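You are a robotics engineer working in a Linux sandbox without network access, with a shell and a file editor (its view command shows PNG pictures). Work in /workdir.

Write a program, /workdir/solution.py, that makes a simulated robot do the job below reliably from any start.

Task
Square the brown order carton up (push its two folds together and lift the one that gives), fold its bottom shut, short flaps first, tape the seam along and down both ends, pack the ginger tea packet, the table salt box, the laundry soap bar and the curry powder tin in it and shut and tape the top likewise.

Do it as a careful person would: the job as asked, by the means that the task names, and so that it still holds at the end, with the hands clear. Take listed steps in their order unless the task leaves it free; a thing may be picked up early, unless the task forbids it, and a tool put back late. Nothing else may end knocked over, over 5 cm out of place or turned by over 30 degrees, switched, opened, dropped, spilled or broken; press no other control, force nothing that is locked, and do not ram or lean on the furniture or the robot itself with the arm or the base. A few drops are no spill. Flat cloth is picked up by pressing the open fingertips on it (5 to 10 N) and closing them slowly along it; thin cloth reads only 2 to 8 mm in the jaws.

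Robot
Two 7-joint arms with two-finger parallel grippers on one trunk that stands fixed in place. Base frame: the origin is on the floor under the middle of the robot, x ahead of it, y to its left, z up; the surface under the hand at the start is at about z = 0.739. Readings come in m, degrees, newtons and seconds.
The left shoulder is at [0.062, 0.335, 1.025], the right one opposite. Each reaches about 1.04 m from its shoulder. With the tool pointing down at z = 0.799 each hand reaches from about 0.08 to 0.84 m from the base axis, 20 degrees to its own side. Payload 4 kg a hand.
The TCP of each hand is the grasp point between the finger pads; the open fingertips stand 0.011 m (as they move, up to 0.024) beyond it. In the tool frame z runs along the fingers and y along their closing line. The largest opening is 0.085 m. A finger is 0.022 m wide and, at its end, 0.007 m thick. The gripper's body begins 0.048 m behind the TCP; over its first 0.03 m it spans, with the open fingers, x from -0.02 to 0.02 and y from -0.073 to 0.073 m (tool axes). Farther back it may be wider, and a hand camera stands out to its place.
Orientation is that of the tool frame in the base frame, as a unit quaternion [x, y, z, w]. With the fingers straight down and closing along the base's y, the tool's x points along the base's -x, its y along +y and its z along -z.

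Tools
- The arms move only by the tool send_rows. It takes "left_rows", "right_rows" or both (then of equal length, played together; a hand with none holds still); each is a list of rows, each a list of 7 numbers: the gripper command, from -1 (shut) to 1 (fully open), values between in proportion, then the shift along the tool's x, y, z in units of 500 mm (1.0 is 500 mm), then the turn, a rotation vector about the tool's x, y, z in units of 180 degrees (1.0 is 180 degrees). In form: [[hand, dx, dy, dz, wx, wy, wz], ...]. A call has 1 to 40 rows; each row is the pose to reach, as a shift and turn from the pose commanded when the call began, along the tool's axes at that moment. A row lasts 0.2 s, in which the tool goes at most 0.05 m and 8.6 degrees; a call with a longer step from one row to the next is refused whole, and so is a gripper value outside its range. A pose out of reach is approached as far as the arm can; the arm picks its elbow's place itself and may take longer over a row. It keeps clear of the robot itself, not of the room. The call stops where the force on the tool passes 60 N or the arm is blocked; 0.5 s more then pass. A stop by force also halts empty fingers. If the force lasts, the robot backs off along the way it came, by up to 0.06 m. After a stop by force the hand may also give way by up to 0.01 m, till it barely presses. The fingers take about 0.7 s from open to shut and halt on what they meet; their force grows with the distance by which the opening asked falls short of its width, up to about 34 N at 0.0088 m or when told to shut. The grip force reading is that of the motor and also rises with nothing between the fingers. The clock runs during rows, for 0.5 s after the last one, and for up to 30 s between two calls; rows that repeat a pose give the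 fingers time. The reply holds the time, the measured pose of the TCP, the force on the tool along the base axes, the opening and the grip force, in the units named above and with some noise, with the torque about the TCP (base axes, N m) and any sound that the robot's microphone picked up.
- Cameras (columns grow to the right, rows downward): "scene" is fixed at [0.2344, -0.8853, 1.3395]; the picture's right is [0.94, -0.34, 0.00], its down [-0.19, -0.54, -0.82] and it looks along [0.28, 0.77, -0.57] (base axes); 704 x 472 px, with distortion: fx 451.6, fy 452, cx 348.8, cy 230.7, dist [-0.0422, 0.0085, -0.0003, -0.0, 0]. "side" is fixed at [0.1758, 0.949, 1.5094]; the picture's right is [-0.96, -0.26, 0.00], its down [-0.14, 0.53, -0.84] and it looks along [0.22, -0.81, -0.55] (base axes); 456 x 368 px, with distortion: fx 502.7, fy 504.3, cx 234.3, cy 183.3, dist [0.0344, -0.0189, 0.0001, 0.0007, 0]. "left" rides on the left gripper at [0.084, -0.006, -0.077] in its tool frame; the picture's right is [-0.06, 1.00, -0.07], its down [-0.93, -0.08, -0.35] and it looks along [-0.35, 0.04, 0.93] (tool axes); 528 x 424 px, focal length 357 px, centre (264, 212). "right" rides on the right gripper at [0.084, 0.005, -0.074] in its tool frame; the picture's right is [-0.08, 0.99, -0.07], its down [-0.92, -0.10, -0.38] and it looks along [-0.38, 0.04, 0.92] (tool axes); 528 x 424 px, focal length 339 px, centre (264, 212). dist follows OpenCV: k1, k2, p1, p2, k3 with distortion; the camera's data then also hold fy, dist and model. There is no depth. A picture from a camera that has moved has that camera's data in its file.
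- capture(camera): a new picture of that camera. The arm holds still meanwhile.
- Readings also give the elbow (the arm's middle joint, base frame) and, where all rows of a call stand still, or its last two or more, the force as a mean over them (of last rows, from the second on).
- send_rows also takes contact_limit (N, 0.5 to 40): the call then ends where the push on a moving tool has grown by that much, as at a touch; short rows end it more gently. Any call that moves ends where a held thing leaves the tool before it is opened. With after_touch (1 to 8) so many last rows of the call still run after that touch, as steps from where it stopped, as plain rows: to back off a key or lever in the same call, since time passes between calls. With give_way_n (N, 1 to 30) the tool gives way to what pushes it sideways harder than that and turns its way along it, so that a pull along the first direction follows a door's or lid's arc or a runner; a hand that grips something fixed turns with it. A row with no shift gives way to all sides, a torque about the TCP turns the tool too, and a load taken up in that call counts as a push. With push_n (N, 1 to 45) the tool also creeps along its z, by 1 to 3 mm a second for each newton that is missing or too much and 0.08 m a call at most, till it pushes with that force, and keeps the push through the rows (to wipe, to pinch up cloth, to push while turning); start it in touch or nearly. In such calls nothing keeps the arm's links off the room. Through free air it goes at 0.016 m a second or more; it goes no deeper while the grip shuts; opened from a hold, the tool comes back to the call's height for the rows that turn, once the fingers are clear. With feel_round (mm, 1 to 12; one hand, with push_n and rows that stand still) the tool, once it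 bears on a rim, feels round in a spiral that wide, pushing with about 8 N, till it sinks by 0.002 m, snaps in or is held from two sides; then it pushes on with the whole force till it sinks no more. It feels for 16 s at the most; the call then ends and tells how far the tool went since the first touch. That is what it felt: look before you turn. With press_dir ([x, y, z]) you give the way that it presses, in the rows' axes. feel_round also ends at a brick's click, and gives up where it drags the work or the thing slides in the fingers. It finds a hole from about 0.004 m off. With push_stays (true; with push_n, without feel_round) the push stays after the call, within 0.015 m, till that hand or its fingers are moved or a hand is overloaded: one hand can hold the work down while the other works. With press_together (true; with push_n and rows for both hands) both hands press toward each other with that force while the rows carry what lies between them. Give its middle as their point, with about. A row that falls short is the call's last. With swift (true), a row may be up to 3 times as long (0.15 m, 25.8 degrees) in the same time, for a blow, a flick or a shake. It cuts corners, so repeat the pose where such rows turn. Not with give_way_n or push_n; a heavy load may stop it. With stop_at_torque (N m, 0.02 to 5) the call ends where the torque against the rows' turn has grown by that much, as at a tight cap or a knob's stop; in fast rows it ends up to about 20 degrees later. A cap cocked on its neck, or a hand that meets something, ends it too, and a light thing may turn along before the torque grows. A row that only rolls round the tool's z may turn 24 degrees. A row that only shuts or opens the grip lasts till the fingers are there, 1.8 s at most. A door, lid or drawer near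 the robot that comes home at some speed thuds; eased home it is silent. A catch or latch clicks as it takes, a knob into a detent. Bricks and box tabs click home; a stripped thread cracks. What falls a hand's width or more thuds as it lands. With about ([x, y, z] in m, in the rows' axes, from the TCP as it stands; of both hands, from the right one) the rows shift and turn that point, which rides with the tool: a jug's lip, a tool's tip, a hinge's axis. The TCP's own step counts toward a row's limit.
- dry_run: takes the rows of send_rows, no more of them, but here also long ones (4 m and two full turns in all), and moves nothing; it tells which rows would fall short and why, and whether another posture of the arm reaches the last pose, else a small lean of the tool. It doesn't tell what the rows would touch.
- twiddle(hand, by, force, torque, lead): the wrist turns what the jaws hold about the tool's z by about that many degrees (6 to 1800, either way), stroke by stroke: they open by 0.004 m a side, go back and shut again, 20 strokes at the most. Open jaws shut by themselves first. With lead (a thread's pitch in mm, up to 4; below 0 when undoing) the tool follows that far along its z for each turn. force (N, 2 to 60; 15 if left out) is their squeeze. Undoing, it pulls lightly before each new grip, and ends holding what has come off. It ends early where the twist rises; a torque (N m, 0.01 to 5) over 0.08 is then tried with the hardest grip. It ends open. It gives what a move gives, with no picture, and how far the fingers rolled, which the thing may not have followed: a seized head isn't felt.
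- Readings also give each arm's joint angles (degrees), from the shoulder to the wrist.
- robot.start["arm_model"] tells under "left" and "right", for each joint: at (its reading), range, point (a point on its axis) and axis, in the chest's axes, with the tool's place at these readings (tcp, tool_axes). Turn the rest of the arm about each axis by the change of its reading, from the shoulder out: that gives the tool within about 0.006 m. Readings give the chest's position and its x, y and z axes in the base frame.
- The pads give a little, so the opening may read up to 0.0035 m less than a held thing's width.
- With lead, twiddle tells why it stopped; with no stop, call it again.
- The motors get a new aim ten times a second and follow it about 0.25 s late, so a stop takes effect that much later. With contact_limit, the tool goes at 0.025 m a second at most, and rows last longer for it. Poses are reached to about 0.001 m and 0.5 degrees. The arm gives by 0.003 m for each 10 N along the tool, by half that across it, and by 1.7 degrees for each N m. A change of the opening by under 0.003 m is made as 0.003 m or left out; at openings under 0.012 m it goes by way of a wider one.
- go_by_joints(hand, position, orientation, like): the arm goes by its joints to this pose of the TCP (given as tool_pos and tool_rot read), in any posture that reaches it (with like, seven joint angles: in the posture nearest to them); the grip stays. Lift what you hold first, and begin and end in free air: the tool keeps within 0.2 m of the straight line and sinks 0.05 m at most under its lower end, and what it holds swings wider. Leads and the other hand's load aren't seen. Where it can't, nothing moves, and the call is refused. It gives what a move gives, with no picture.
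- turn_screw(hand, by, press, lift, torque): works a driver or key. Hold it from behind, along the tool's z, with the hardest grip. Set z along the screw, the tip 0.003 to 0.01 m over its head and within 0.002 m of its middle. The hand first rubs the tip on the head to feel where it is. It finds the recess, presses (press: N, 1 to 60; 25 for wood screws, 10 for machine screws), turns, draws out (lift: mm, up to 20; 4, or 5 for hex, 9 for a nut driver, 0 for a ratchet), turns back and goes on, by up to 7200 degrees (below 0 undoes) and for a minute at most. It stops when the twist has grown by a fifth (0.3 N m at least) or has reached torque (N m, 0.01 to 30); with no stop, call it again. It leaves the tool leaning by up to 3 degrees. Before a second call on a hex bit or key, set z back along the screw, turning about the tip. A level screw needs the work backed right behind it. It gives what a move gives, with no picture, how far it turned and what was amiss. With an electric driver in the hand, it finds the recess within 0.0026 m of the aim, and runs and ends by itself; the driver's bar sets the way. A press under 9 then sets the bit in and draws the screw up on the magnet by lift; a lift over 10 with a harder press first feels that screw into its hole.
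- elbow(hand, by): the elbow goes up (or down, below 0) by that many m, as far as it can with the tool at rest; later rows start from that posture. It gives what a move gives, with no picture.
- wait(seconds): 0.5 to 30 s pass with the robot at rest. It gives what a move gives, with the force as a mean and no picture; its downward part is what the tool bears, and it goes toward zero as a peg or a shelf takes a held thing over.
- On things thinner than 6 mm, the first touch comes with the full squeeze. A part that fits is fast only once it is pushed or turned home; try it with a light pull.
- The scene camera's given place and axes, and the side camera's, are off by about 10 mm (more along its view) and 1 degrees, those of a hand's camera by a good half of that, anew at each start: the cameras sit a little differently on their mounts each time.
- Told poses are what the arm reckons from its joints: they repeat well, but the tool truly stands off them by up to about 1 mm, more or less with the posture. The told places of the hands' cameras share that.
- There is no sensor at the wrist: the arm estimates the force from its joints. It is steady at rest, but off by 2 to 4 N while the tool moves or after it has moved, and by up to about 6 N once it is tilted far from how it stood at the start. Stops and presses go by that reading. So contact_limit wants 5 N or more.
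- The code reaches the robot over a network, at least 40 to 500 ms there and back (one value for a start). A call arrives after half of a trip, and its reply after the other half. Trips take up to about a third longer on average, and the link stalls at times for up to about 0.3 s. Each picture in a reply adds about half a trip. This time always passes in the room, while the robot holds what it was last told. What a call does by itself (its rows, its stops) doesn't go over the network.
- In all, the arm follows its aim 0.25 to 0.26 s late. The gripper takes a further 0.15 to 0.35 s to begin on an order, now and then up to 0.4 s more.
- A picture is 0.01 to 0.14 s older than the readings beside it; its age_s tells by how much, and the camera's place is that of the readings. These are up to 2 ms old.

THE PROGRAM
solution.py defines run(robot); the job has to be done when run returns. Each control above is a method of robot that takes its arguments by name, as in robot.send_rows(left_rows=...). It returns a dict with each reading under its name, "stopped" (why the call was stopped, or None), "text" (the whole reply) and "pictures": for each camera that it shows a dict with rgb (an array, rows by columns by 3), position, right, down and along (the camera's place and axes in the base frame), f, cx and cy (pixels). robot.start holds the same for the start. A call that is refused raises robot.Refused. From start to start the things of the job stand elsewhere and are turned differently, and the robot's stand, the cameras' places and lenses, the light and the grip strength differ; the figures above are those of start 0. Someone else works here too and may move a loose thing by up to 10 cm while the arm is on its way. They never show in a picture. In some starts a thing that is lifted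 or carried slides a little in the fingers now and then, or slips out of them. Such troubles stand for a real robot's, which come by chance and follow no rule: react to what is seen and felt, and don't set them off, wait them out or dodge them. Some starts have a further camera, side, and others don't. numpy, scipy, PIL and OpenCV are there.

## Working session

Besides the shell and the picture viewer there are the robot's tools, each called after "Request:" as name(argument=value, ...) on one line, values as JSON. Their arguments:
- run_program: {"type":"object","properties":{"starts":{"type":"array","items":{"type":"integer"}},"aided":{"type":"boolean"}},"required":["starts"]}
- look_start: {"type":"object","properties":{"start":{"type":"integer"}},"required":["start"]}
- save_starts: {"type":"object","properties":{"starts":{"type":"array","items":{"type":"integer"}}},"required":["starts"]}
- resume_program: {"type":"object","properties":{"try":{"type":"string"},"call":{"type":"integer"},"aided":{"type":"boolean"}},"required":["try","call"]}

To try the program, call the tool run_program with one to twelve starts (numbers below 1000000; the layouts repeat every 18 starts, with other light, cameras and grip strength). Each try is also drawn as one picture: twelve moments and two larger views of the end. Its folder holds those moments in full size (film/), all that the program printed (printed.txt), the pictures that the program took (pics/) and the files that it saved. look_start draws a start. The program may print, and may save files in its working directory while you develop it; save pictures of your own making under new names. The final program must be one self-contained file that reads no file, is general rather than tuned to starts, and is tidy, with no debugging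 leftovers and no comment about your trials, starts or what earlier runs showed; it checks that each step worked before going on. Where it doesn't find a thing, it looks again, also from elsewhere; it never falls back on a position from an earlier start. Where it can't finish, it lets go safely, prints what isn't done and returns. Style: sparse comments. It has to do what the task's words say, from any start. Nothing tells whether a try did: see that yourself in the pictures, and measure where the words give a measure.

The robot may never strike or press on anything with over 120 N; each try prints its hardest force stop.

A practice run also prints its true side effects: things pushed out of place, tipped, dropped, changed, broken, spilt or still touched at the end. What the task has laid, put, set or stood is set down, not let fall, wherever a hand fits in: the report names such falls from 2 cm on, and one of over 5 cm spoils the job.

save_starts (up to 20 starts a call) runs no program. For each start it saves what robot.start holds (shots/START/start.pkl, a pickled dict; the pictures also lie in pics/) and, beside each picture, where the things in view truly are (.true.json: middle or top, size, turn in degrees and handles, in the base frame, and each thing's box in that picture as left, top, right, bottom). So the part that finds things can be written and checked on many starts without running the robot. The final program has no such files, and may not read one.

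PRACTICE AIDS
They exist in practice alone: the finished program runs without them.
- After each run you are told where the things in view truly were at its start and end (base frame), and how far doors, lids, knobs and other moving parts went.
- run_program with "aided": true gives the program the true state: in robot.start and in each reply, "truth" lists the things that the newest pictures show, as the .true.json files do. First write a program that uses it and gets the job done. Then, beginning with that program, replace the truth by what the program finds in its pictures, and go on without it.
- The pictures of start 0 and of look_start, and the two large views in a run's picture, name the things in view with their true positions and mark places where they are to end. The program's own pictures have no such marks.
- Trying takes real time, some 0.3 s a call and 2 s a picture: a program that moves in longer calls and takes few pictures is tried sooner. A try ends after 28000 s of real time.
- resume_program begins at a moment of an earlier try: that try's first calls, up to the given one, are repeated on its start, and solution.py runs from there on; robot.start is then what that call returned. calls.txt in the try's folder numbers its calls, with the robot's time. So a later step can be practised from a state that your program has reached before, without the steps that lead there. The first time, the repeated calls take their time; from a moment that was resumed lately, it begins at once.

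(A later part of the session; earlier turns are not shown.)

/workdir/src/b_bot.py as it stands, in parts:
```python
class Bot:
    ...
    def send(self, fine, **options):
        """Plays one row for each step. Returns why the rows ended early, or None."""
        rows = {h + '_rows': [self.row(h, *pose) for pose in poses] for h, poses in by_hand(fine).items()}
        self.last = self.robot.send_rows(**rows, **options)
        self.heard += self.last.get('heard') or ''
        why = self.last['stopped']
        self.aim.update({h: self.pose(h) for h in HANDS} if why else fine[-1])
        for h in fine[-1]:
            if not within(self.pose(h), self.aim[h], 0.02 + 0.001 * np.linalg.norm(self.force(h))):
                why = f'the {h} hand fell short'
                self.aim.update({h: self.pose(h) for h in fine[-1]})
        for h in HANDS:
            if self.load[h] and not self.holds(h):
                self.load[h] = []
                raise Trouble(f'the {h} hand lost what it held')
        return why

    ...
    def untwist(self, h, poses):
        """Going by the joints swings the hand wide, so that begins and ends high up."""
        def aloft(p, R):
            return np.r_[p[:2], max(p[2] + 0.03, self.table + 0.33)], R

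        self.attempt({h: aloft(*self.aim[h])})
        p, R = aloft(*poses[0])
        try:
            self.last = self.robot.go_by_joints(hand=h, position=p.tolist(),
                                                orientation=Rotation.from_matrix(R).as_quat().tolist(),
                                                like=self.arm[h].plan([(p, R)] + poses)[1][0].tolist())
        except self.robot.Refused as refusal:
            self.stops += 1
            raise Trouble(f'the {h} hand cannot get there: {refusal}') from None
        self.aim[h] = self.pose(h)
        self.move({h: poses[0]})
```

View /workdir/runs/090_start3059/film.png

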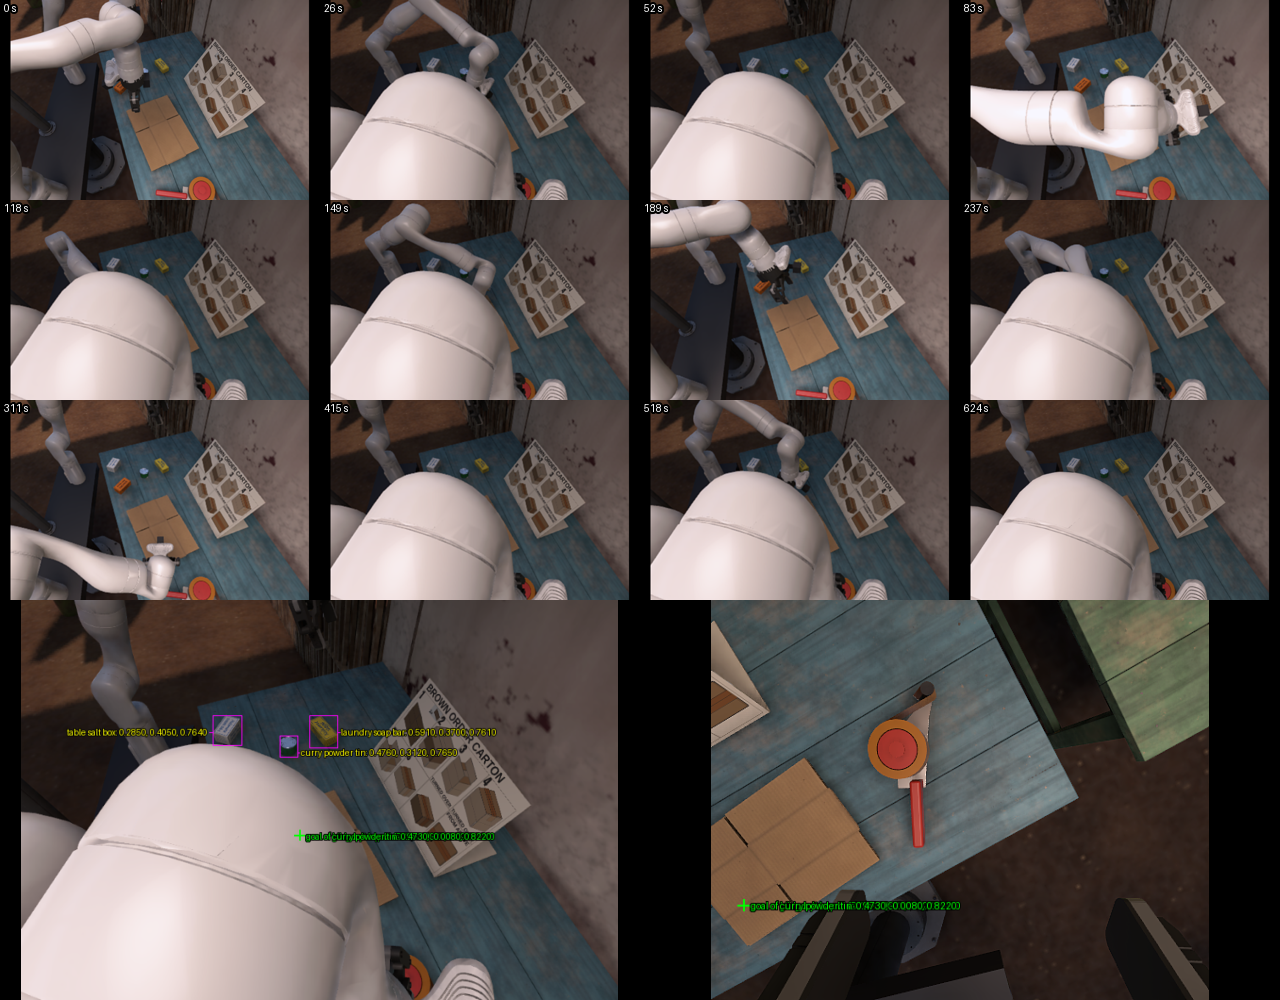

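View /workdir/runs/090_start3063/film.png

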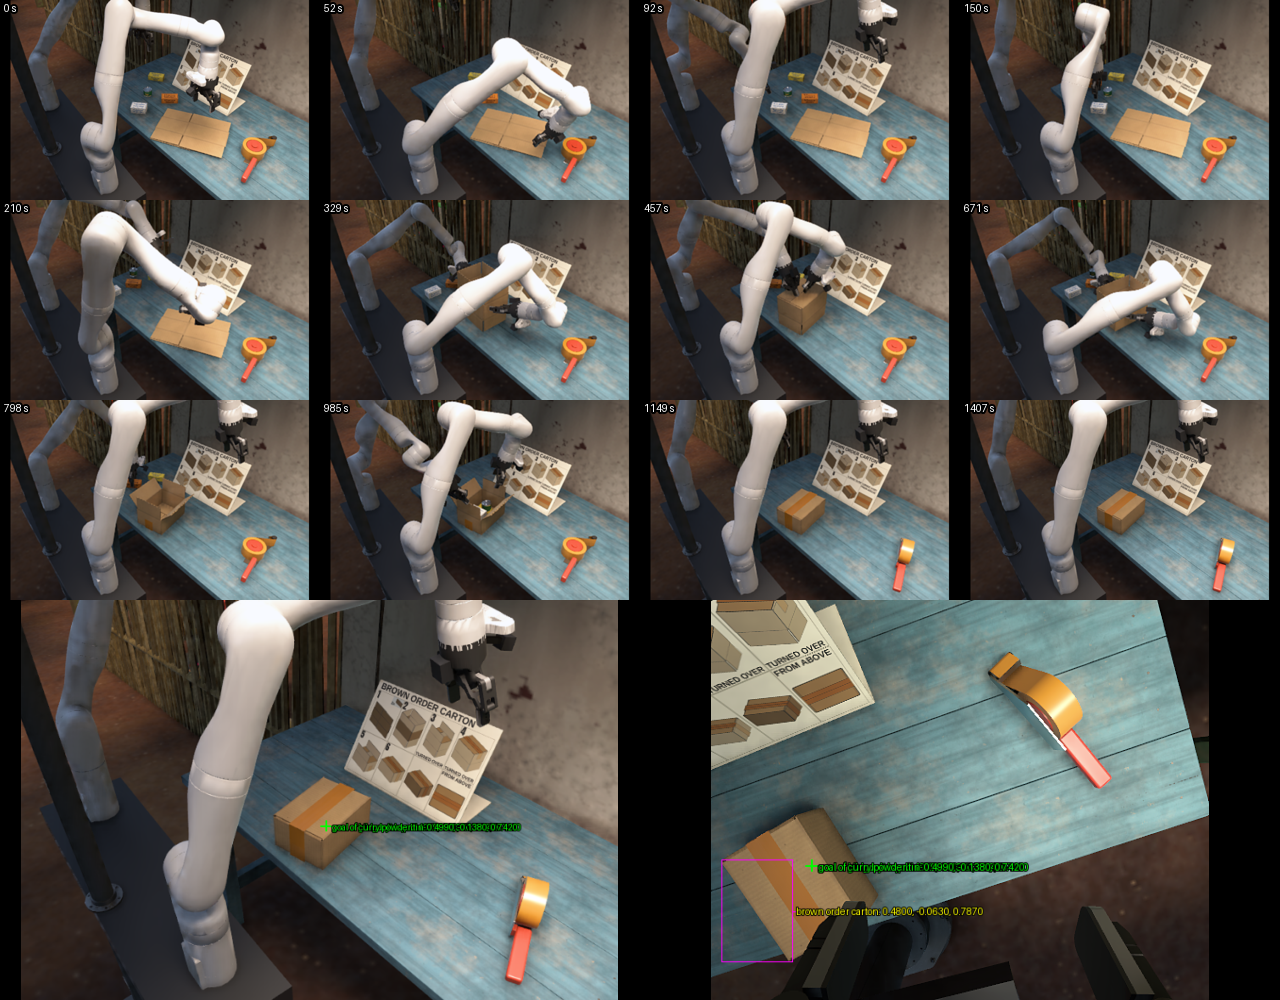

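```bash
cd /workdir; cat src/c_eyes.py
```

```text
TEA, SALT, SOAP = list(GOODS)[:3]
# log(red / green), log(green / blue) and their spreads
COLOURS = {CARTON: (0.23, 0.32, 0.09, 0.12), TEA: (0.53, 0.70, 0.10, 0.25), SALT: (0.02, 0.03, 0.08, 0.10),
           SOAP: (0.10, 0.75, 0.09, 0.18), GUN: (0.80, 0.10, 0.17, 0.14)}
PAPER = (0.05, 0.1)
HINT, MATCH, SURE = 0.3, 0.5, 0.78
SLANTS = (-12, 0, 12, 25, 40)
VIEW_DISTANCE = {CARTON: 0.44, GUN: 0.38, LEAFLET: 0.5}
LOOKOUTS = [('left', 0.45, 0.15), ('right', 0.5, -0.35), ('left', 0.7, 0.2), ('right', 0.75, -0.25),
            ('right', 0.6, -0.65), ('left', 0.35, 0.4)]


def cuboid(centre, size):
    return np.array(centre) + np.array(list(itertools.product((-0.5, 0.5), repeat=3))) * size


def parts(name, thing):
    """The convex pieces of a thing that show its colour, each as corner points in the base frame."""
    if name == CARTON:
        quads = thing.panels()
        normals = np.cross(quads[:, 1] - quads[:, 0], quads[:, 2] - quads[:, 1])[:, None]
        normals *= SKIN / np.linalg.norm(normals, axis=2, keepdims=True)
        local = np.concatenate([quads + normals, quads - normals], 1)
    elif name == GUN:
        local = grip, hub = cuboid(*GUN_GRIP), HUB + [swung(X, Y, deg) * HUB_RADIUS for deg in range(0, 360, 10)]
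        if thing.R[2, 2] < -0.9:
            local = np.minimum(grip, (PLATE_CORNER[0], 1, 1)), np.maximum(hub * [1, 1, -1], (-1, PLATE_CORNER[1], -1))
    else:
        local = [cuboid((0, 0, 0), 2 * thing.half)]
    return [thing.centre + points @ thing.R.T for points in local]


def likeliest(found):
    return max(found, key=lambda pair: pair[0])


def fill(mask, outlines, value):
    for points in outlines:
        cv2.fillConvexPoly(mask, cv2.convexHull(np.clip(points * 16, -1e6, 1e6).round().astype(np.int32)), value, shift=4)
    return mask


class Shot:
    """A picture of a hand camera, sorted by colour. `fix` corrects the camera's place and axes, `tint` its colours."""

    def __init__(self, picture, fix, tint):
        self.rgb, self.fix = picture['rgb'].astype(np.float32), fix
        self.place = np.array(picture['position'])
        self.axes = np.column_stack([picture[k] for k in ('right', 'down', 'along')])
        self.focal, self.middle = picture['f'], np.array([picture['cx'], picture['cy']]) - 0.5
        tone = np.log(cv2.GaussianBlur(self.rgb, (0, 0), 0.8) + 8)
        self.light, self.hue = tone.mean(2), -np.diff(tone, axis=2) - tint
        bluish = (self.hue[..., 0] < -0.1) & (self.hue.sum(2) < -0.15)
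        bluish |= bluish.mean() < 0.02
        table = (*np.minimum(np.median(self.hue[bluish], 0), (-0.17, 0.07)), 0.09, 0.11)
        label = np.argmin([(((self.hue - c[:2]) / c[2:]) ** 2).sum(2) for c in (*COLOURS.values(), table)], 0)
        label[self.light < 3.2] = -1
        masks = self.masks = {name: label == k for k, name in enumerate((*COLOURS, 'table'))}
        white = np.maximum(3.7, self.light - np.linalg.norm(self.hue - PAPER, axis=2))
        masks[LEAFLET] = white > cv2.blur(white, (121, 121)) + 0.05
        masks[TIN] = ~(masks[GUN] | masks[TEA] | masks[SOAP])
        brighter = self.light - np.median(self.light[bluish])
        masks[CARTON] |= masks[TEA] | masks[SALT] & (brighter < 0) & (self.hue.sum(2) > 0.15)   # tape, and shade
        masks[SALT] &= brighter > 0.2
        masks['table'] &= brighter > -0.5
        top = np.argwhere(cv2.erode(np.uint8(masks['table']), np.ones((5, 5))))[:, ::-1]
        self.over_table = fill(np.zeros(label.shape, np.float32), [top] * (len(top) > 0), 1)

    def mask(self, name):
        size = 3 if name in (CARTON, LEAFLET) else 7
        mask = cv2.morphologyEx(np.uint8(self.masks[name]), cv2.MORPH_CLOSE, np.ones((size, size)))
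        if name == LEAFLET:
            cv2.drawContours(mask, cv2.findContours(mask, cv2.RETR_EXTERNAL, cv2.CHAIN_APPROX_SIMPLE)[0], -1, 1, -1)
        return np.float32(mask) * 2 - 1

    def tint(self):
        """How far the brown card in the picture is off its colour."""
        off, tint = self.hue[self.light > 4.3] - COLOURS[CARTON][:2], np.zeros(2)
        for window in (0.17, 0.1, 0.06):
            card = off[np.abs(off - tint).max(1) < window]
            if len(card) > 0.03 * self.light.size:
                tint = np.median(card, 0)
        return tint

    def erase(self, name, pieces):
        covered = fill(np.zeros(self.light.shape, np.uint8), map(self.pixels, pieces), 1)
        self.masks[name] &= cv2.dilate(covered, np.ones((5, 5))) == 0

    def pixels(self, points, fix=None):
        fix = self.fix if fix is None else fix
        local = ((points - self.place) @ self.axes - fix[:3]) @ cv2.Rodrigues(fix[3:])[0]
        return self.middle + self.focal * local[..., :2] / np.maximum(local[..., 2:], 0.01)

    def cast(self, points, height):
        eye = self.place + self.axes @ self.fix[:3]
        return eye + (points - eye) * (height - eye[2]) / (points[..., 2:] - eye[2])

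    def at(self, image, pixels):
        return cv2.remap(image, pixels.astype(np.float32), None, cv2.INTER_LINEAR)

    def plan(self, image, centre, reach, cell):
        """The image laid out on a level grid round that point, and the grid."""
        span = np.arange(-round(reach / cell), round(reach / cell) + 1) * cell
        grid = centre + span[:, None, None] * X + span[None, :, None] * Y
        return self.at(image, self.pixels(grid)), grid

    def match(self, name, thing, reach, yaws):
        """Score (1 is a full match) and pose of the best overlap of the thing's outline with its colour."""
        if name == TIN and thing.R[2, 2] > 0.5:
            return self.match_lid(thing, reach)
        size = np.linalg.norm(thing.half) * 1.5 + 0.02
        cell = size / 50
        seen, grid = self.plan(self.mask(name), thing.centre, reach + size, cell)
        far = np.linalg.norm(grid - thing.centre, axis=2) > reach
        found = []
        for yaw in yaws:
            turned = thing.but(R=turn(Z, yaw) @ thing.R)
            outlines = [(self.cast(p, thing.centre[2]) - thing.centre)[:, 1::-1] / cell + 50 for p in parts(name, turned)]
            inside = fill(np.zeros((101, 101), np.float32), outlines, 1)
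            rim = cv2.dilate(inside, np.ones((11, 11))) - inside
            score = cv2.filter2D(seen, -1, 0.65 * inside / inside.sum() - 0.35 * rim / rim.sum()) - 9 * far
            found.append((score.max(), turned.but(centre=grid.reshape(-1, 3)[score.argmax()])))
        return likeliest(found)

    def match_lid(self, tin, reach):
        """The tin is known by the rings on its lid."""
        top = tin.centre + Z * tin.half[2]
        light, grid = self.plan(self.light, top, reach, 0.001)
        coloured = 1 - self.plan(np.float32(self.masks[TIN]), top, reach, 0.001)[0]
        dx, dy = np.gradient(light)
        slope = (dx + 1j * dy) ** 2 / (dx * dx + dy * dy + 0.03 ** 2)
        span = np.arange(-28, 29)
        spoke = span[:, None] + 1j * span
        rings = np.exp(2j * np.angle(spoke)) * (np.abs(np.abs(spoke) - 20) < 6.5)
        score = (cv2.filter2D(slope.real, -1, rings.real) + cv2.filter2D(slope.imag, -1, rings.imag)) / np.abs(rings).sum()
        score = 2 * score - 2 * cv2.blur(coloured, (35, 35))
        return score.max(), tin.but(centre=grid.reshape(-1, 3)[score.argmax()] - Z * tin.half[2])

    def edges(self, name, thing, window, fix):
        """Points on the thing's outline (as blends of two corners), their normals, where the picture has the edge,
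        and how many such points there ought to be."""
        outlines = [self.pixels(p, fix) for p in parts(name, thing)]
        corners = np.concatenate(outlines)
        samples, first = [], 0
        for points in outlines:
            hull = cv2.convexHull(points.astype(np.float32), returnPoints=False)[:, 0] + first
            first += len(points)
            for i, j in zip(hull, np.roll(hull, -1)):
                n = min(int(np.linalg.norm(corners[j] - corners[i]) / 4), 150)
                samples += [(i, j, (k + 0.5) / n) for k in range(n)]
        i, j, s = (np.array(column) for column in zip(*samples))
        run = corners[j] - corners[i]
        at = corners[i] + run * s[:, None]
        normal = run[:, ::-1] * [1, -1] / np.linalg.norm(run, axis=1, keepdims=True)
        free = fill(np.ones(self.light.shape, np.float32), outlines, 0)
        outer = (self.at(free, at[:, None] + normal[:, None] * [[2], [5]]) > 0.99).all(1)
        plain = np.float32(self.masks['table'] | self.masks[name])
        hidden = (self.at(plain, at[:, None] + normal[:, None] * [[-5], [5]]) < 0.5).all(1)
        beyond = self.at(self.over_table * (self.light > 3.6), at[:, None] + normal[:, None] * [[5], [8]])
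        hidden |= (beyond < 0.5).all(1)
        offsets = np.arange(-window - 4, window + 5)
        colour = self.at(self.mask(name), at[:, None] + normal[:, None] * offsets[:, None])
        drop = cv2.filter2D(colour, -1, np.array([[1.0] * 4 + [0] + [-1] * 4]) / 8)[:, 4:-4]
        best = (drop - 0.01 * np.abs(offsets[4:-4])).argmax(1)
        at = at + normal * (best - window)[:, None]
        across = self.at(self.rgb, at[:, None] + normal[:, None] * np.arange(-3, 4)[:, None])
        step = across[:, :1] - across[:, -1:]
        share = np.clip(((across - across[:, -1:]) * step).sum(2) / ((step ** 2).sum(2) + 1), 0, 1)
        at += normal * (share.sum(1, keepdims=True) - 3.5)
        keep = outer & (drop.max(1) > 0.75)
        return i[keep], j[keep], s[keep, None], normal[keep], at[keep], (outer * (1 - 0.7 * (hidden & ~keep))).sum()


class Eyes:
    def __init__(self, bot):
        self.bot, self.things = bot, bot.things
        self.fix = {h: np.zeros(6) for h in HANDS}
        self.tint = {h: np.zeros(2) for h in HANDS}
        self.seen, self.top, self.doubted = np.float32(0), None, np.zeros(3)
        self.overview, self.latest, self.otherwise, self.mount = [], [], [], {}
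        for h in HANDS:
            (p, R), shot = bot.pose(h), Shot(bot.robot.start['pictures'][h], self.fix[h], self.tint[h])
            self.mount[h] = R.T @ (shot.place - p), R.T @ shot.axes

    def shoot(self, h, balance=False):
        picture = self.bot.robot.capture(camera=h)['pictures'][h]
        if balance:
            self.tint[h] = Shot(picture, self.fix[h], 0).tint()
        return Shot(picture, self.fix[h], self.tint[h])

    def viewpoint(self, h, target, distance, slant, veer, roll):
        away = swung(X, Y, heading(target - self.bot.arm[h].shoulder) - veer * self.bot.arm[h].side)
        along = swung(-Z, away, slant)
        place, axes = self.mount[h]
        R = turn(along, roll) @ frame(along, np.cross(away, Z)) @ turn(X, -3) @ axes.T
        return target - along * distance - R @ place, R

    def view(self, h, target, distance, slants=SLANTS, rolls=(-60, 0, 60)):
        bot, veers = self.bot, (20, 45) if min(slants) > 0 else (0, 30)

        def awkward(option):
            pose = self.viewpoint(h, target, distance, *option)
            return bot.rate({**bot.aim, h: pose}, margin=0.06) + 0.2 * angle(pose[1], bot.aim[h][1]) + 3 * abs(option[0])

        pose = self.viewpoint(h, target, distance, *min(itertools.product(slants, veers, rolls), key=awkward))
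        bot.travel({h: pose}, WIDE)

    def park(self, *hands):
        poses = {h: self.viewpoint(h, np.array([0.58, 0.17 if h == 'left' else -0.47, 0.74]), 0.6, -4, 0, 0) for h in hands}
        self.bot.travel({h: pose for h, pose in poses.items() if not within(pose, self.bot.aim[h], 0.01)}, WIDE)

    def fit(self, name, thing, shots, calibrate=False):
        """Moves the thing's outline onto the edges in the pictures. Returns the share that fits, and the thing."""
        spread = np.array([0.03, 0.03, 15, 10, 10, 10] + ([0.005] * 3 + [0.01] * 3) * 2 * calibrate)

        def model(x):
            moved = {'centre': thing.centre + [x[0], x[1], 0], 'R': turn(Z, x[2]) @ thing.R}
            if name == CARTON and thing.corner > 20:
                moved['corner'] = thing.corner + x[3]
                moved['centre'][2] = thing.sheared(moved['corner']).centre[2]
                moved['folds'] = [np.add(fold, x[4:6] * (fold[1] < 80 and end * thing.R[2, 2] > 0.5))
                                  for end, fold in zip((-1, 1), thing.folds)]
            return thing.but(**moved)

        def fixes(x):
            return [shot.fix + (x[6:12] if shot.fix is self.fix['left'] else x[12:]) if calibrate else shot.fix
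                    for shot in shots]

        def misfit(x):
            corners = np.concatenate(parts(name, model(x)))
            gaps = []
            for shot, fix, (i, j, s, normal, at, _) in zip(shots, fixes(x), edges):
                uv = shot.pixels(corners, fix)
                gaps.append(((uv[i] + (uv[j] - uv[i]) * s - at) * normal).sum(1))
            return np.concatenate(gaps)

        x = np.zeros(len(spread))
        for window in (16, 8, 4, 3):
            edges = [shot.edges(name, model(x), window, fix) for shot, fix in zip(shots, fixes(x))]
            for _ in range(3):
                weight = 0.5 / np.hypot(1, misfit(x) * 4 / window)
                x = least_squares(lambda y: np.r_[misfit(y * spread) * weight, y], x / spread, max_nfev=3).x * spread
        slack = np.clip(0.8 / thing.distance(shots[0].place), 2, 5 if name == CARTON else 2)
        share = (np.abs(misfit(x)) < slack).sum() / max(20, sum(e[-1] for e in edges))
        if calibrate and share > MATCH:
            self.fix['left'] += x[6:12]
            self.fix['right'] += x[12:]
        fitted = model(x)
        # Flaps that are nearly down hardly show in the outline.
        return share, fitted.folded(90, 90) if name == CARTON and fitted.lean() > 68 else fitted

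    def shapes(self, name):
        """The ways in which a thing can lie on the table."""
        table = self.bot.table
        if name == CARTON:
            return [self.things.get(CARTON) or Carton(Z * (table + FLAT_MIDDLE), frame(X, Y), 2), *self.otherwise]
        if name == LEAFLET:
            return [Box(Z * (table + 0.132), frame(swung(Z, X, 29.5), X), (0.002, 0.42, 0.303))]
        if name == GUN:
            return [Box(Z * (table + GUN_SIZE[2] / 2), R, GUN_SIZE) for R in (np.eye(3), turn(Y, -4) @ turn(X, 180))]
        a, b, c = GOODS[name]
        sizes = [(a, b, c), (a, c, b), (b, c, a)][:1 if name == TIN else 3]
        return [Box(Z * (table + size[2] / 2), np.eye(3), size) for size in sizes]

    def seek(self, name, shape, shots, near=None):
        """Score and rough pose of the best match in these pictures, near a place or anywhere."""
        yaws = {CARTON: range(-48, 49, 8), LEAFLET: range(-32, 33, 8), GUN: range(0, 360, 8)}.get(name, range(0, 180, 12))
        found = []
        for shot in shots:
            middle = shot.cast(shot.place + shot.axes[:, 2], shape.centre[2]) if near is None else near
            thing = shape.but(centre=np.r_[middle[:2], shape.centre[2]])
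            thing = shot.match(name, thing, 0.45 if near is None else 0.14, yaws)[1]
            for _ in range(2):
                score, thing = shot.match(name, thing, 0.05, range(-6, 7, 2))
            found.append((score, thing))
        return likeliest(found)

    def hide_others(self, name, shots):
        """The tape roll, the leaflet and its stand, and the carton have colours like those of the goods."""
        for big in self.things.keys() & {CARTON, GUN, LEAFLET} - {name} if name != CARTON else ():
            thing = self.things[big]
            pieces = parts(big, thing)
            if big == GUN:
                pieces = [thing.centre + cuboid(ROLL, (0.11, 0.11, 0.06)) @ thing.R.T]
            if big == LEAFLET:
                pieces = [np.r_[pieces[0], (pieces[0] + thing.R[:, 0] * 0.06) * [1, 1, 0] + Z * self.bot.table]]
            for shot in shots:
                shot.erase(name, pieces)

    def locate(self, name, shapes, shots, near):
        rough = [self.seek(name, shape, shots, near) for shape in shapes]
        fine = [self.fit(name, thing, shots) if score > HINT and name != TIN else (score, thing) for score, thing in rough]
        return fine[np.argmax([a[0] / 2 + b[0] for a, b in zip(rough, fine)])]

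    def hints(self, name, shots):
        self.hide_others(name, shots)
        for _ in range(3):
            score, thing = likeliest(self.seek(name, shape, shots) for shape in self.shapes(name)[:2])
            if score < HINT:
                return
            if self.top.distance(thing.centre) < 0:
                yield thing
            for shot in shots:
                shot.erase(name, parts(name, thing))

    def leads(self, name):
        """Guesses at the thing's pose: where it was, then what is seen from other places over the table."""
        if name in self.things:
            yield self.things[name]
        elif name == LEAFLET:
            yield self.shapes(name)[0].but(centre=self.things[CARTON].centre + [0.33, 0, 0.13])
        else:
            yield from self.hints(name, self.overview)
        for h, x, y in LOOKOUTS:
            self.park(other(h))
            self.view(h, np.array([x, y, self.bot.table]), 0.58)
            self.chart([self.shoot(h)])
            yield from self.hints(name, self.overview)

    def inspect(self, name, lead, hands):
        """Looks at a thing from near by, and follows it if it is not where the lead has it."""
        slants = (35, 45) if name == LEAFLET else (25, 35) if len(hands) == 2 else SLANTS
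        for _ in range(3):
            for h in hands:
                self.view(h, lead.centre, VIEW_DISTANCE.get(name, 0.25), slants)
            self.latest = [self.shoot(h) for h in hands]
            self.hide_others(name, self.latest)
            score, thing = self.locate(name, self.shapes(name), self.latest, lead.centre)
            if score < HINT or np.linalg.norm((thing.centre - lead.centre)[:2]) < 0.04:
                return score, thing
            lead = thing
        return 0, None

    def find(self, name, hands=HANDS):
        score, thing = MATCH, None
        for lead in self.leads(name):
            score, thing = likeliest([(score, thing), self.inspect(name, lead, hands)])
            if score > (MATCH if name == CARTON else SURE):
                break
        require(thing, f'the {name} is not to be seen')
        self.things[name] = thing
        if name == CARTON:
            self.otherwise = []
        return thing

    def confirm(self, name, hands):
        """Checks, from where the hands are now, that nobody has moved the thing since it was found."""
        known, shots = self.things[name], [self.shoot(h) for h in hands]
        score, thing = self.seek(name, known, shots, known.centre) if name == TIN else self.fit(name, known, shots)
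        found_again = np.linalg.norm(known.centre - self.doubted) < 0.004
        if (score < MATCH or np.linalg.norm(thing.centre - known.centre) > 0.008) and not found_again:
            self.doubted = known.centre
            raise Trouble(f'the {name} has moved')

    def shows(self, name):
        """Whether the latest pictures have the thing about where it is thought to be."""
        return any(shot.match(name, self.things[name], 0.05, range(0, 180, 12))[0] > HINT for shot in self.latest)

    def gun_in_hand(self, guess):
        """Slope and slide of the right hand's grasp on the tape gun, from the dark ring round its hub."""
        shot, pose = self.shoot('right'), self.bot.pose('right')
        dark = np.minimum(cv2.morphologyEx(shot.light + shot.hue[..., 0] / 2, cv2.MORPH_BLACKHAT, np.ones((25, 25))), 0.5)
        thin = 4 * (cv2.GaussianBlur(dark, (0, 0), 2.5) - cv2.GaussianBlur(dark, (0, 0), 10))
        ring, best = HUB + [swung(X, Y, deg) * HUB_RADIUS for deg in range(0, 360, 4)], np.r_[guess, 0]
        for steps, counts in (((1, 0.001, 0.001), (36, 22, 3)), ((0.2, 0.0002, 0.0002), (12, 12, 5))):
            slopes, slides, asides = (b + np.arange(-n, n + 1) * step for b, step, n in zip(best, steps, counts))
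            shifts, found = np.array(list(itertools.product(slides, asides, [0]))), []
            for slope in slopes:
                gun = held_gun(pose, gun_grasp(slope, 0))
                at = shot.pixels(gun.centre + (ring - shifts[:, None]) @ gun.R.T)
                scores = shot.at(thin, at).sum(1) / np.maximum(25, shot.at(np.ones_like(thin), at).sum(1))
                found.append((scores.max(), np.array([slope, *shifts[scores.argmax(), :2]])))
            score, best = likeliest(found)
        return best[:2] if score > 0.45 else np.array(guess)

    def chart(self, shots):
        """Adds what these pictures show of the table top, and fits a rectangle to it."""
        self.overview, middle, cell = shots, np.array([0.6, -0.15, self.bot.table]), 0.005
        for shot in shots:
            self.seen = np.maximum(self.seen, shot.plan(np.float32(shot.masks['table']), middle, 160 * cell, cell)[0])
        require(self.seen.any(), 'the table is not to be seen')

        def profiles(yaw):
            turned = cv2.warpAffine(self.seen, cv2.getRotationMatrix2D((160, 160), -yaw, 1), self.seen.shape)
            return np.array([turned.sum(1), turned.sum(0)])

        yaw = max(range(-25, 26), key=lambda deg: (np.diff(profiles(deg)) ** 2).sum())
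        low, high = np.transpose([np.flatnonzero(p > 0.25 * p.max())[[0, -1]] - 160 for p in profiles(yaw)]) * cell
        self.top = Box(middle + turn(Z, yaw) @ [*(low + high) / 2, 0], turn(Z, yaw), (*(high - low), 2))

    def look_round(self):
        self.park(*HANDS)
        self.chart([self.shoot(h, balance=CARTON not in self.things) for h in HANDS])

    def calibrate(self):
        """Views of the flat carton from far and near, turned two ways, tell how the cameras sit on the hands."""
        flat, shots = self.things[CARTON], []
        for h in HANDS:
            self.park(other(h))
            corner = flat.centre + flat.R @ [0.13 * self.bot.arm[h].side, 0, -0.07]
            for roll, (target, distance) in itertools.product((-70, 70), ((flat.centre, 0.44), (corner, 0.21))):
                self.view(h, target, distance, rolls=(roll,))
                shots.append(self.shoot(h, balance=distance > 0.4))
        share, _ = self.fit(CARTON, self.seek(CARTON, flat, shots[::2], flat.centre)[1], shots, calibrate=True)
        require(share > MATCH, 'the views of the carton do not agree')
```

```bash
cd /workdir && head -5 runs/090_start3059/calls.txt | cut -c1-200; awk '{printf "%s | ", $0}' runs/090_start3059/calls.txt | sed 's/send_rows/r/g; s/capture/c/g; s/go_by_joints/GBJ/g; s/  */ /g' | cut -c1-5000; echo; ls runs/090_start3059/pics/*.png | xargs -n1 basename | tr '\n' ' ' | sed 's/.png//g' | cut -c1-1500
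```

```text
1 6.3 s send_rows
2 12.4 s send_rows
3 12.7 s capture
4 13.3 s capture
5 17.4 s send_rows
1 6.3 s r | 2 12.4 s r | 3 12.7 s c | 4 13.3 s c | 5 17.4 s r | 6 19.6 s r | 7 23.1 s r | 8 24.4 s r | 9 26.0 s r | 10 29.9 s r | 11 30.2 s c | 12 32.9 s r | 13 33.2 s c | 14 38.7 s r | 15 41.1 s elbow | 16 42.1 s r | 17 42.4 s c | 18 45.4 s r | 19 46.9 s elbow | 20 47.2 s c | 21 51.6 s r | 22 56.1 s r | 23 56.4 s c | 24 59.2 s r | 25 59.5 s c | 26 64.0 s r | 27 65.6 s elbow | 28 65.9 s c | 29 68.9 s r | 30 70.5 s elbow | 31 70.8 s c | 32 75.6 s r | 33 75.9 s c | 34 76.4 s c | 35 80.2 s r | 36 80.5 s c | 37 83.3 s r | 38 84.9 s r | 39 85.2 s c | 40 87.3 s r | 41 87.7 s c | 42 91.3 s r | 43 92.3 s r | 44 92.6 s c | 45 95.9 s r | 46 100.9 s r | 47 101.2 s c | 48 105.3 s r | 49 109.4 s elbow | 50 111.8 s r | 51 114.9 s elbow | 52 117.6 s r | 53 120.0 s r | 54 122.2 s elbow | 55 125.8 s r | 56 130.9 s elbow | 57 133.4 s r | 58 135.4 s r | 59 135.7 s c | 60 136.3 s c | 61 141.6 s r | 62 142.6 s r | 63 144.8 s r | 64 149.3 s r | 65 150.5 s r | 66 152.1 s r | 67 155.4 s r | 68 156.4 s r | 69 156.7 s c | 70 159.5 s r | 71 159.8 s c | 72 165.7 s r | 73 166.0 s c | 74 168.7 s r | 75 170.6 s elbow | 76 170.8 s c | 77 175.3 s r | 78 179.6 s r | 79 179.9 s c | 80 182.7 s r | 81 183.0 s c | 82 187.5 s r | 83 189.1 s elbow | 84 189.4 s c | 85 192.2 s r | 86 193.9 s elbow | 87 194.2 s c | 88 198.9 s r | 89 199.2 s c | 90 199.7 s c | 91 203.2 s r | 92 203.5 s c | 93 206.3 s r | 94 206.6 s c | 95 209.4 s r | 96 210.6 s r | 97 210.9 s c | 98 213.6 s r | 99 217.7 s r | 100 218.7 s r | 101 219.0 s c | 102 222.9 s r | 103 225.1 s elbow | 104 227.8 s r | 105 231.2 s r | 106 233.4 s r | 107 236.6 s r | 108 239.4 s elbow | 109 241.8 s r | 110 243.7 s elbow | 111 246.1 s r | 112 247.1 s r | 113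 248.3 s r | 114 260.2 s GBJ | 115 261.3 s r | 116 261.6 s c | 117 262.2 s c | 118 268.4 s r | 119 269.5 s r | 120 271.7 s r | 121 275.8 s r | 122 277.0 s r | 123 278.8 s r | 124 284.2 s r | 125 284.5 s c | 126 287.3 s r | 127 287.6 s c | 128 292.9 s r | 129 293.1 s c | 130 295.9 s r | 131 297.9 s elbow | 132 298.1 s c | 133 302.4 s r | 134 303.5 s r | 135 307.7 s r | 136 308.0 s c | 137 310.8 s r | 138 311.1 s c | 139 315.7 s r | 140 317.3 s elbow | 141 317.6 s c | 142 320.5 s r | 143 322.1 s elbow | 144 322.4 s c | 145 327.2 s r | 146 327.5 s c | 147 328.0 s c | 148 332.3 s r | 149 332.6 s c | 150 336.1 s r | 151 336.4 s c | 152 339.2 s r | 153 340.4 s r | 154 340.7 s c | 155 343.4 s r | 156 347.5 s r | 157 347.8 s c | 158 352.3 s r | 159 357.8 s elbow | 160 360.2 s r | 161 363.2 s r | 162 366.9 s r | 163 370.1 s r | 164 372.6 s r | 165 375.8 s r | 166 377.6 s r | 167 378.6 s r | 168 378.9 s c | 169 379.4 s c | 170 383.9 s r | 171 386.1 s r | 172 390.2 s r | 173 391.4 s r | 174 393.0 s r | 175 396.1 s r | 176 396.4 s c | 177 399.1 s r | 178 399.4 s c | 179 404.8 s r | 180 405.1 s c | 181 408.0 s r | 182 410.2 s elbow | 183 410.5 s c | 184 415.0 s r | 185 420.0 s r | 186 420.3 s c | 187 423.1 s r | 188 423.4 s c | 189 428.0 s r | 190 429.7 s elbow | 191 430.0 s c | 192 433.5 s r | 193 435.3 s elbow | 194 435.6 s c | 195 440.4 s r | 196 440.7 s c | 197 441.2 s c | 198 445.5 s r | 199 445.8 s c | 200 449.4 s r | 201 449.7 s c | 202 452.6 s r | 203 453.9 s r | 204 454.1 s c | 205 456.9 s r | 206 461.0 s r | 207 461.3 s c | 208 465.5 s r | 209 467.7 s elbow | 210 470.4 s r | 211 473.7 s r | 212 476.6 s r | 213 479.7 s r | 214 482.8 s elbow | 215 485.2 s r | 216 487.0 s elbow | 217 489.4 s r | 218 490.4 s r | 219 491.6 s r | 220 511.3 s GBJ | 221 512.3 s r | 222 512.6 s c |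 223 513.2 s c | 224 517.6 s r | 225 519.9 s r | 226 524.3 s r | 227 525.5 s r | 228 527.1 s r | 229 530.6 s r | 230 530.9 s c | 231 533.8 s r | 232 534.1 s c | 233 539.5 s r | 234 540.5 s r | 235 540.8 s c | 236 543.6 s r | 237 545.6 s elbow | 238 545.9 s c | 239 550.2 s r | 240 554.5 s r | 241 554.8 s c | 242 558.0 s r | 243 558.3 s c | 244 562.9 s r | 245 564.3 s elbow | 246 564.6 s c | 247 567.8 s r | 248 569.7 s elbow | 249 570.0 s c | 250 574.9 s r | 251 575.2 s c | 252 575.7 s c | 253 579.4 s r | 254 579.7 s c | 255 582.6 s r | 256 582.9 s c | 257 585.6 s r | 258 586.8 s r | 259 587.1 s c | 260 589.9 s r | 261 594.0 s r | 262 595.0 s r | 263 595.3 s c | 264 599.4 s r | 265 604.5 s elbow | 266 606.9 s r | 267 609.4 s r | 268 613.0 s r | 269 616.1 s r | 270 618.7 s r | 271 621.2 s r | 272 622.9 s r | 273 623.9 s r | 

000_left 000_right 000_scene 000_side 005_left 006_right 015_left 018_left 023_left 027_left 031_right 034_right 038_right 041_right 044_left 046_right 048_right 052_right 054_right 058_right 062_left 079_left 080_right 091_left 094_left 096_left 100_left 104_right 106_right 110_right 113_right 115_left 117_right 119_right 121_right 125_right 129_left 148_left 149_right 158_left 160_left 163_left 166_left 170_right 173_right 176_right 179_right 182_left 183_right 185_right 187_right 190_right 194_left 207_left 208_right 216_left 218_left 220_left 223_left 227_right 229_right 232_right 235_right 238_left 239_right 241_right 243_right 246_right 249_left 267_left 268_right 276_left 278_left 281_left 285_left 288_right 290_right 293_right 296_right 299_left 300_right 302_right 304_right 307_right 311_left 
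```

```bash
cd /workdir && sed -n 1,260p src/d_job.py
```

```text
class Job:
    def __init__(self, robot):
        self.bot = Bot(robot)
        self.eyes = Eyes(self.bot)
        self.things = self.bot.things
        self.station = self.seam = self.gun_style = None
        self.gun_place = self.gun_seen = self.gun_bias = self.gun_hold = None
        self.pushes = 0
        self.taken = {}
        self.loose = list(GOODS)
        self.stacks = {1: [], -1: []}
        self.taped = [False, False]

    @property
    def carton(self):
        return self.things[CARTON]

    def steps(self):
        """What is to be done, how, and how to tell that it is done."""
        return [('find the things', self.survey, lambda: self.seam is not None),
                ('move the goods aside', self.make_room, lambda: not self.in_the_way()),
                ('draw the carton in', self.draw_in, lambda: self.placed(2, X)),
                ('square the carton up', self.square, self.is_square),
                ('turn it bottom up', self.upend, lambda: self.carton.R[2, 2] < -0.5),
                ('line it up', self.line_up, lambda: self.placed(0, self.seam)),
                ('shut and tape the bottom', self.seal, self.sealed),
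                ('put the tape gun aside', self.return_gun, self.gun_is_back),
                ('turn it upright', lambda: self.tumble(1), lambda: self.carton.R[2, 2] > 0.5),
                ('line it up again', self.line_up, lambda: self.placed(0, self.seam)),
                ('spread the top flaps', self.spread, lambda: self.carton.lean() < -25),
                ('pack the goods', self.pack, lambda: not self.loose),
                ('shut and tape the top', self.seal, self.sealed),
                ('put the tape gun back', self.return_gun, self.gun_is_back)]

    def achieve(self, action, done):
        upset = False
        for _ in range(2 * TRIES):
            if not upset and done():
                return
            try:
                (self.withdraw if upset else action)()
                if self.seam is not None:
                    self.eyes.find(CARTON)
                if not upset:
                    self.bot.stops = 0
                upset = False
            except Trouble as trouble:
                print(f'Setback: {trouble}')
                upset = True
        require(not upset and done(), 'trying again did not help')

    def withdraw(self):
        """Takes the hands off the work and puts back what they hold."""
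        bot = self.bot
        for h in HANDS[::-1]:
            p, R = bot.aim[h]
            if p[2] < bot.table + 0.24:
                bot.attempt({h: (p + (Z - R[:, 2]) * 0.045, R)}, pace=0.015)
        for h in HANDS:
            if bot.load[h]:
                self.put(*self.taken[h])
        self.eyes.park(*HANDS)

    def expect(self, *cartons):
        """The next look tells whether the carton has become one of these or is as it was."""
        self.things[CARTON], *self.eyes.otherwise = *cartons, self.carton

    def placed(self, axis, way):
        return (np.linalg.norm((self.carton.centre - self.station)[:2]) < 0.025
                and abs(self.carton.R[:, axis] @ way) > cos_sin(8)[0])

    def is_square(self):
        return self.carton.corner > 76

    def sealed(self):
        return self.taped[self.carton.upper] and self.carton.lean() == 90

    def gun_is_back(self):
        return self.gun_place is None

    def survey(self):
        bot, eyes = self.bot, self.eyes
        self.things.pop(CARTON, None)
        eyes.look_round()
        flat = next(eyes.leads(CARTON), None)
        require(flat, f'the {CARTON} is not to be seen')
        self.things[CARTON] = flat
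        (above, on), = bot.best(lambda *style: [[self.on_flat('left', *style, z) for z in (0.12, 0)]], *STANCES, jaw=SHUT)
        bot.travel([above, on], SHUT)
        self.level(self.feel(on, 0.02))
        bot.move(above)
        eyes.calibrate()
        eyes.look_round()
        eyes.find(CARTON, ['right'])
        for name in (LEAFLET, GUN):
            eyes.find(name, ['right'])
        eyes.park('right')
        for name in GOODS:
            eyes.find(name, ['left'])
        self.choose_station()

    def on_flat(self, h, lean, roll, height):
        """Shut fingertips over that hand's end of the flat carton."""
        out = self.carton.R[:, 0] * self.bot.arm[h].side
        return self.pressing(h, np.r_[(self.carton.centre + out * 0.13)[:2], self.bot.table + FLAT_TOP[h] + height], lean, roll)

    def pressing(self, h, point, lean, roll):
        away = swung(X, Y, heading(point - self.bot.arm[h].shoulder))
        return {h: touching(frame(swung(-Z, away, lean), away) @ turn(Z, roll), point, Z)}

    def feel(self, step, doubt):
        """How much higher than expected the hand meets what lies under it."""
        bot, (h,) = self.bot, step
        bot.move(raised(step, doubt), pace=0.02, hold=2)
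        require(bot.attempt(raised(step, -doubt - 0.004), pace=0.0015, contact_limit=7), 'the table is not to be felt')
        rise = bot.pose(h)[0][2] - step[h][0][2]
        bot.move(raised(step, rise + 0.005), hold=1)
        bot.settle(h, bot.aim[h])
        return rise

    def level(self, rise):
        self.bot.table += rise
        for thing in self.things.values():
            thing.centre = thing.centre + Z * rise

    def spots(self, edge, leaflet, gun):
        """Places on the table, and how much each lacks of that room to its edges, the leaflet and the tape gun."""
        grid = np.array([(x, y, self.bot.table + 0.02)
                         for x in np.arange(0.28, 0.76, 0.01) for y in np.arange(-0.4, 0.55, 0.01)])
        return grid, (np.maximum(0, edge + self.eyes.top.distance(grid))
                      + np.maximum(0, leaflet - self.things[LEAFLET].distance(grid))
                      + np.maximum(0, gun - self.things[GUN].distance(grid)))

    def choose_station(self):
        """Settles where the carton is worked on, which way its seam runs, and how the tape gun is held."""
        bot = self.bot
        spots, lack = self.spots(0.14, 0.18, 0.27)
        off = np.linalg.norm(spots[:, :2] - HANDY, axis=1) / 0.1
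        self.station = spots[(off ** 3 + (lack / 0.005) ** 2).argmin()]
        tops = [np.r_[self.station[:2], bot.table + height] for height in (0.105, 0.18)]
        gun = self.things[GUN]

        def strain(choice):
            seam, grasp = choice[0], gun_grasp(*choice[1])
            return (sum(bot.rate(wielded(sum(self.taping(top, seam), []), grasp), SHUT, (CARTON, *GOODS)) for top in tops)
                    + bot.rate({'right': carried(grasp, 0, gun.centre, gun.R)}, SHUT, (GUN, CARTON)))

        seams = [swung(X, Y, deg) for deg in range(170, 226, 5)]
        self.seam, self.gun_style = min(itertools.product(seams, GRASPS), key=strain)

    def crowding(self, name, points, room):
        """How much these points lack of that room to the work, the flat carton and the other goods."""
        work = Box(self.station, np.eye(3), WORK_AREA)
        boxes = [work, self.carton] + [self.things[good] for good in GOODS if good != name]
        return sum(np.maximum(0, room - box.distance(points)) for box in boxes)

    def in_the_way(self):
        return [name for name in GOODS if self.crowding(name, self.things[name].spine(), 0.055).any()]

    def make_room(self):
        todo = self.in_the_way()
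        while todo:
            name = self.easiest(todo)
            good = self.eyes.find(name, ['left'])
            spots, lack = self.spots(0.06, 0.13, 0.12)
            lack += self.crowding(name, spots, 0.1)
            spot = spots[(np.linalg.norm(spots - good.centre, axis=1) - spots[:, 1] * 0.5 + 100 * lack).argmin()]
            self.transfer(name, np.r_[spot[:2], self.bot.table], range(-180, 180, 45), 0.07)
            self.eyes.park('right')
            todo.remove(name)

    def draw_in(self):
        """Slides the flat carton under both hands' fingertips to the station."""
        bot, flat = self.bot, self.carton
        goal, yaw = np.r_[self.station[:2], flat.centre[2]], -heading(flat.R[:, 2])

        def motion(h, *style):
            def at(s, height):
                to = flat.centre + s * (goal - flat.centre)
                return {h: carried(self.on_flat(h, *style, height)[h], flat.centre, to, turn(Z, yaw * s * s))}

            return [at(0, 0.1), at(0, 0.01)], [at(s, -DRAG) for s in np.linspace(0, 1, 9)], [at(1, 0.1)]

        phases = near, slide, leave = bot.each(motion, *STANCES, jaw=SHUT)
        bot.travel(sum(phases, []), SHUT)
        bot.move(near)
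        bot.move(slide, pace=0.008, deg=3)
        bot.move(leave)
        self.things[CARTON] = flat.but(centre=goal, R=turn(Z, yaw) @ flat.R)

    def square(self):
        """The folds give only where the fingers' edges meet them at the height of the crease. Card springs back,
        so the corner is taken well past square."""
        bot, flat = self.bot, self.carton
        left, _, back = flat.R.T
        half, wall = HALF_LENGTH - SKIN, 2 * (HALF_WIDTH - SKIN)
        base = np.r_[flat.centre[:2], bot.table] + left * cos_sin(flat.corner)[0] * wall / 2
        rise = dict.fromkeys(HANDS, 0.0)

        def foot(corner):
            return base - left * np.interp(corner, [max(30, flat.corner), 90], [0, cos_sin(flat.corner)[0] * wall / 2])

        def at(tilt, camera, corner, squeeze=0.0, press=0.005, away=0.0):
            up = swung(Z, -back, tilt * min(1, (corner - 2) / 40))
            R = frame(-swung(up, left, np.interp(corner, [30, 95], [6, 35])), left)
            prop = foot(corner) + left * (half + 2 * SKIN * cos_sin(corner)[1] - squeeze + away) + Z * (0.0016 + away)
            edge = foot(corner) - left * (half - squeeze) + Z * SKIN + swung(-left, Z, corner) * (wall - press)
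            S = frame(-swung(up, -left, np.interp(corner, [30, 90], [10, 4])), back * camera)
            poses = touching(R, prop, left, Z), (edge - S @ [0, -np.sign(S[:, 1] @ left) * OPEN / 2, tip_length(OPEN)], S)
            return {h: shifted(pose, Z * rise[h]) for h, pose in zip(HANDS, poses)}

        def motion(*style):
            ready = at(*style, flat.corner, -0.012, 0)
            return ([raised(ready, 0.1)], [ready], [at(*style, flat.corner, 0.005, 0)],
                    [at(*style, 30, squeeze, 0) for squeeze in np.arange(0.006, 0.035, 0.004) if flat.corner < 20],
                    [at(*style, corner) for corner in range(45, 101, 5) if corner > flat.corner],
                    [at(*style, 100, away=0.15)], [at(*style, corner, away=0.15) for corner in range(104, 134, 4)],
                    [at(*style, corner, 0, 0.002, 0.15) for corner in range(124, 75, -8)] + [at(*style, 74, 0, -0.06, 0.15)])

        jaw, styles = {'left': 0, 'right': OPEN}, ((0, -12, 12, 24), (1, -1))
        phases = bot.best(motion, *styles, jaw=jaw)
        bot.travel(sum(phases, []), jaw)
        self.eyes.confirm(CARTON, HANDS)
        if flat.corner < 20:
            felt = [self.feel(raised(only(h, phases[1])[0], -OFF_TABLE[h]), 0.006) for h in HANDS]
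            self.level(np.mean(felt))
            rise.update(zip(HANDS, felt + np.array([0.5, 1]) * (0, 0.002, -0.002)[self.pushes % 3]))
            self.pushes += 1
        above, ready, touch, pushes, lift, leave, crease, ease = bot.best(motion, *styles, jaw=jaw)
        bot.move(ready, pace=0.015)
        self.expect(*(flat.but(centre=foot(corner) + swung(-left, Z, corner) * wall / 2 + Z * 2 * SKIN, corner=corner)
                      for corner in (84, 60, 35)))
        bot.move(touch, pace=0.003, hold=1)
        for push in pushes:
            bot.move(push, pace=0.01, hold=2)
            if sum((bot.pose(h)[0] - pushes[0][h][0]) @ swung(left, -Z, 12) * bot.arm[h].side for h in HANDS) < 0.015:
                break
            if push is pushes[-1] or bot.force('left') @ left > 38:
                bot.move(touch + ready + above, pace=0.01)
                raise Trouble('the folds do not give')
        bot.move(lift, pace=0.01)
        bot.move(leave)
        bot.move(crease, pace=0.012, hold=14)
        bot.move(ease)

    def upend(self):
        self.achieve(self.square, self.is_square)
        self.tumble(0)

    def tumble(self, axis):
        """Clamps the carton between both hands and gives it a quarter turn about one of its level axes."""
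        bot, carton = self.bot, self.carton
        side = carton.R[:, axis] * np.sign(carton.R[1, axis])
        ahead = np.cross(side, Z)
        yaw = turn(Z, 90 - heading(side))
        after = carton.but(R=yaw @ turn(side, 90) @ carton.R, corner=90)
        corners = after.panels().reshape(-1, 3)
```

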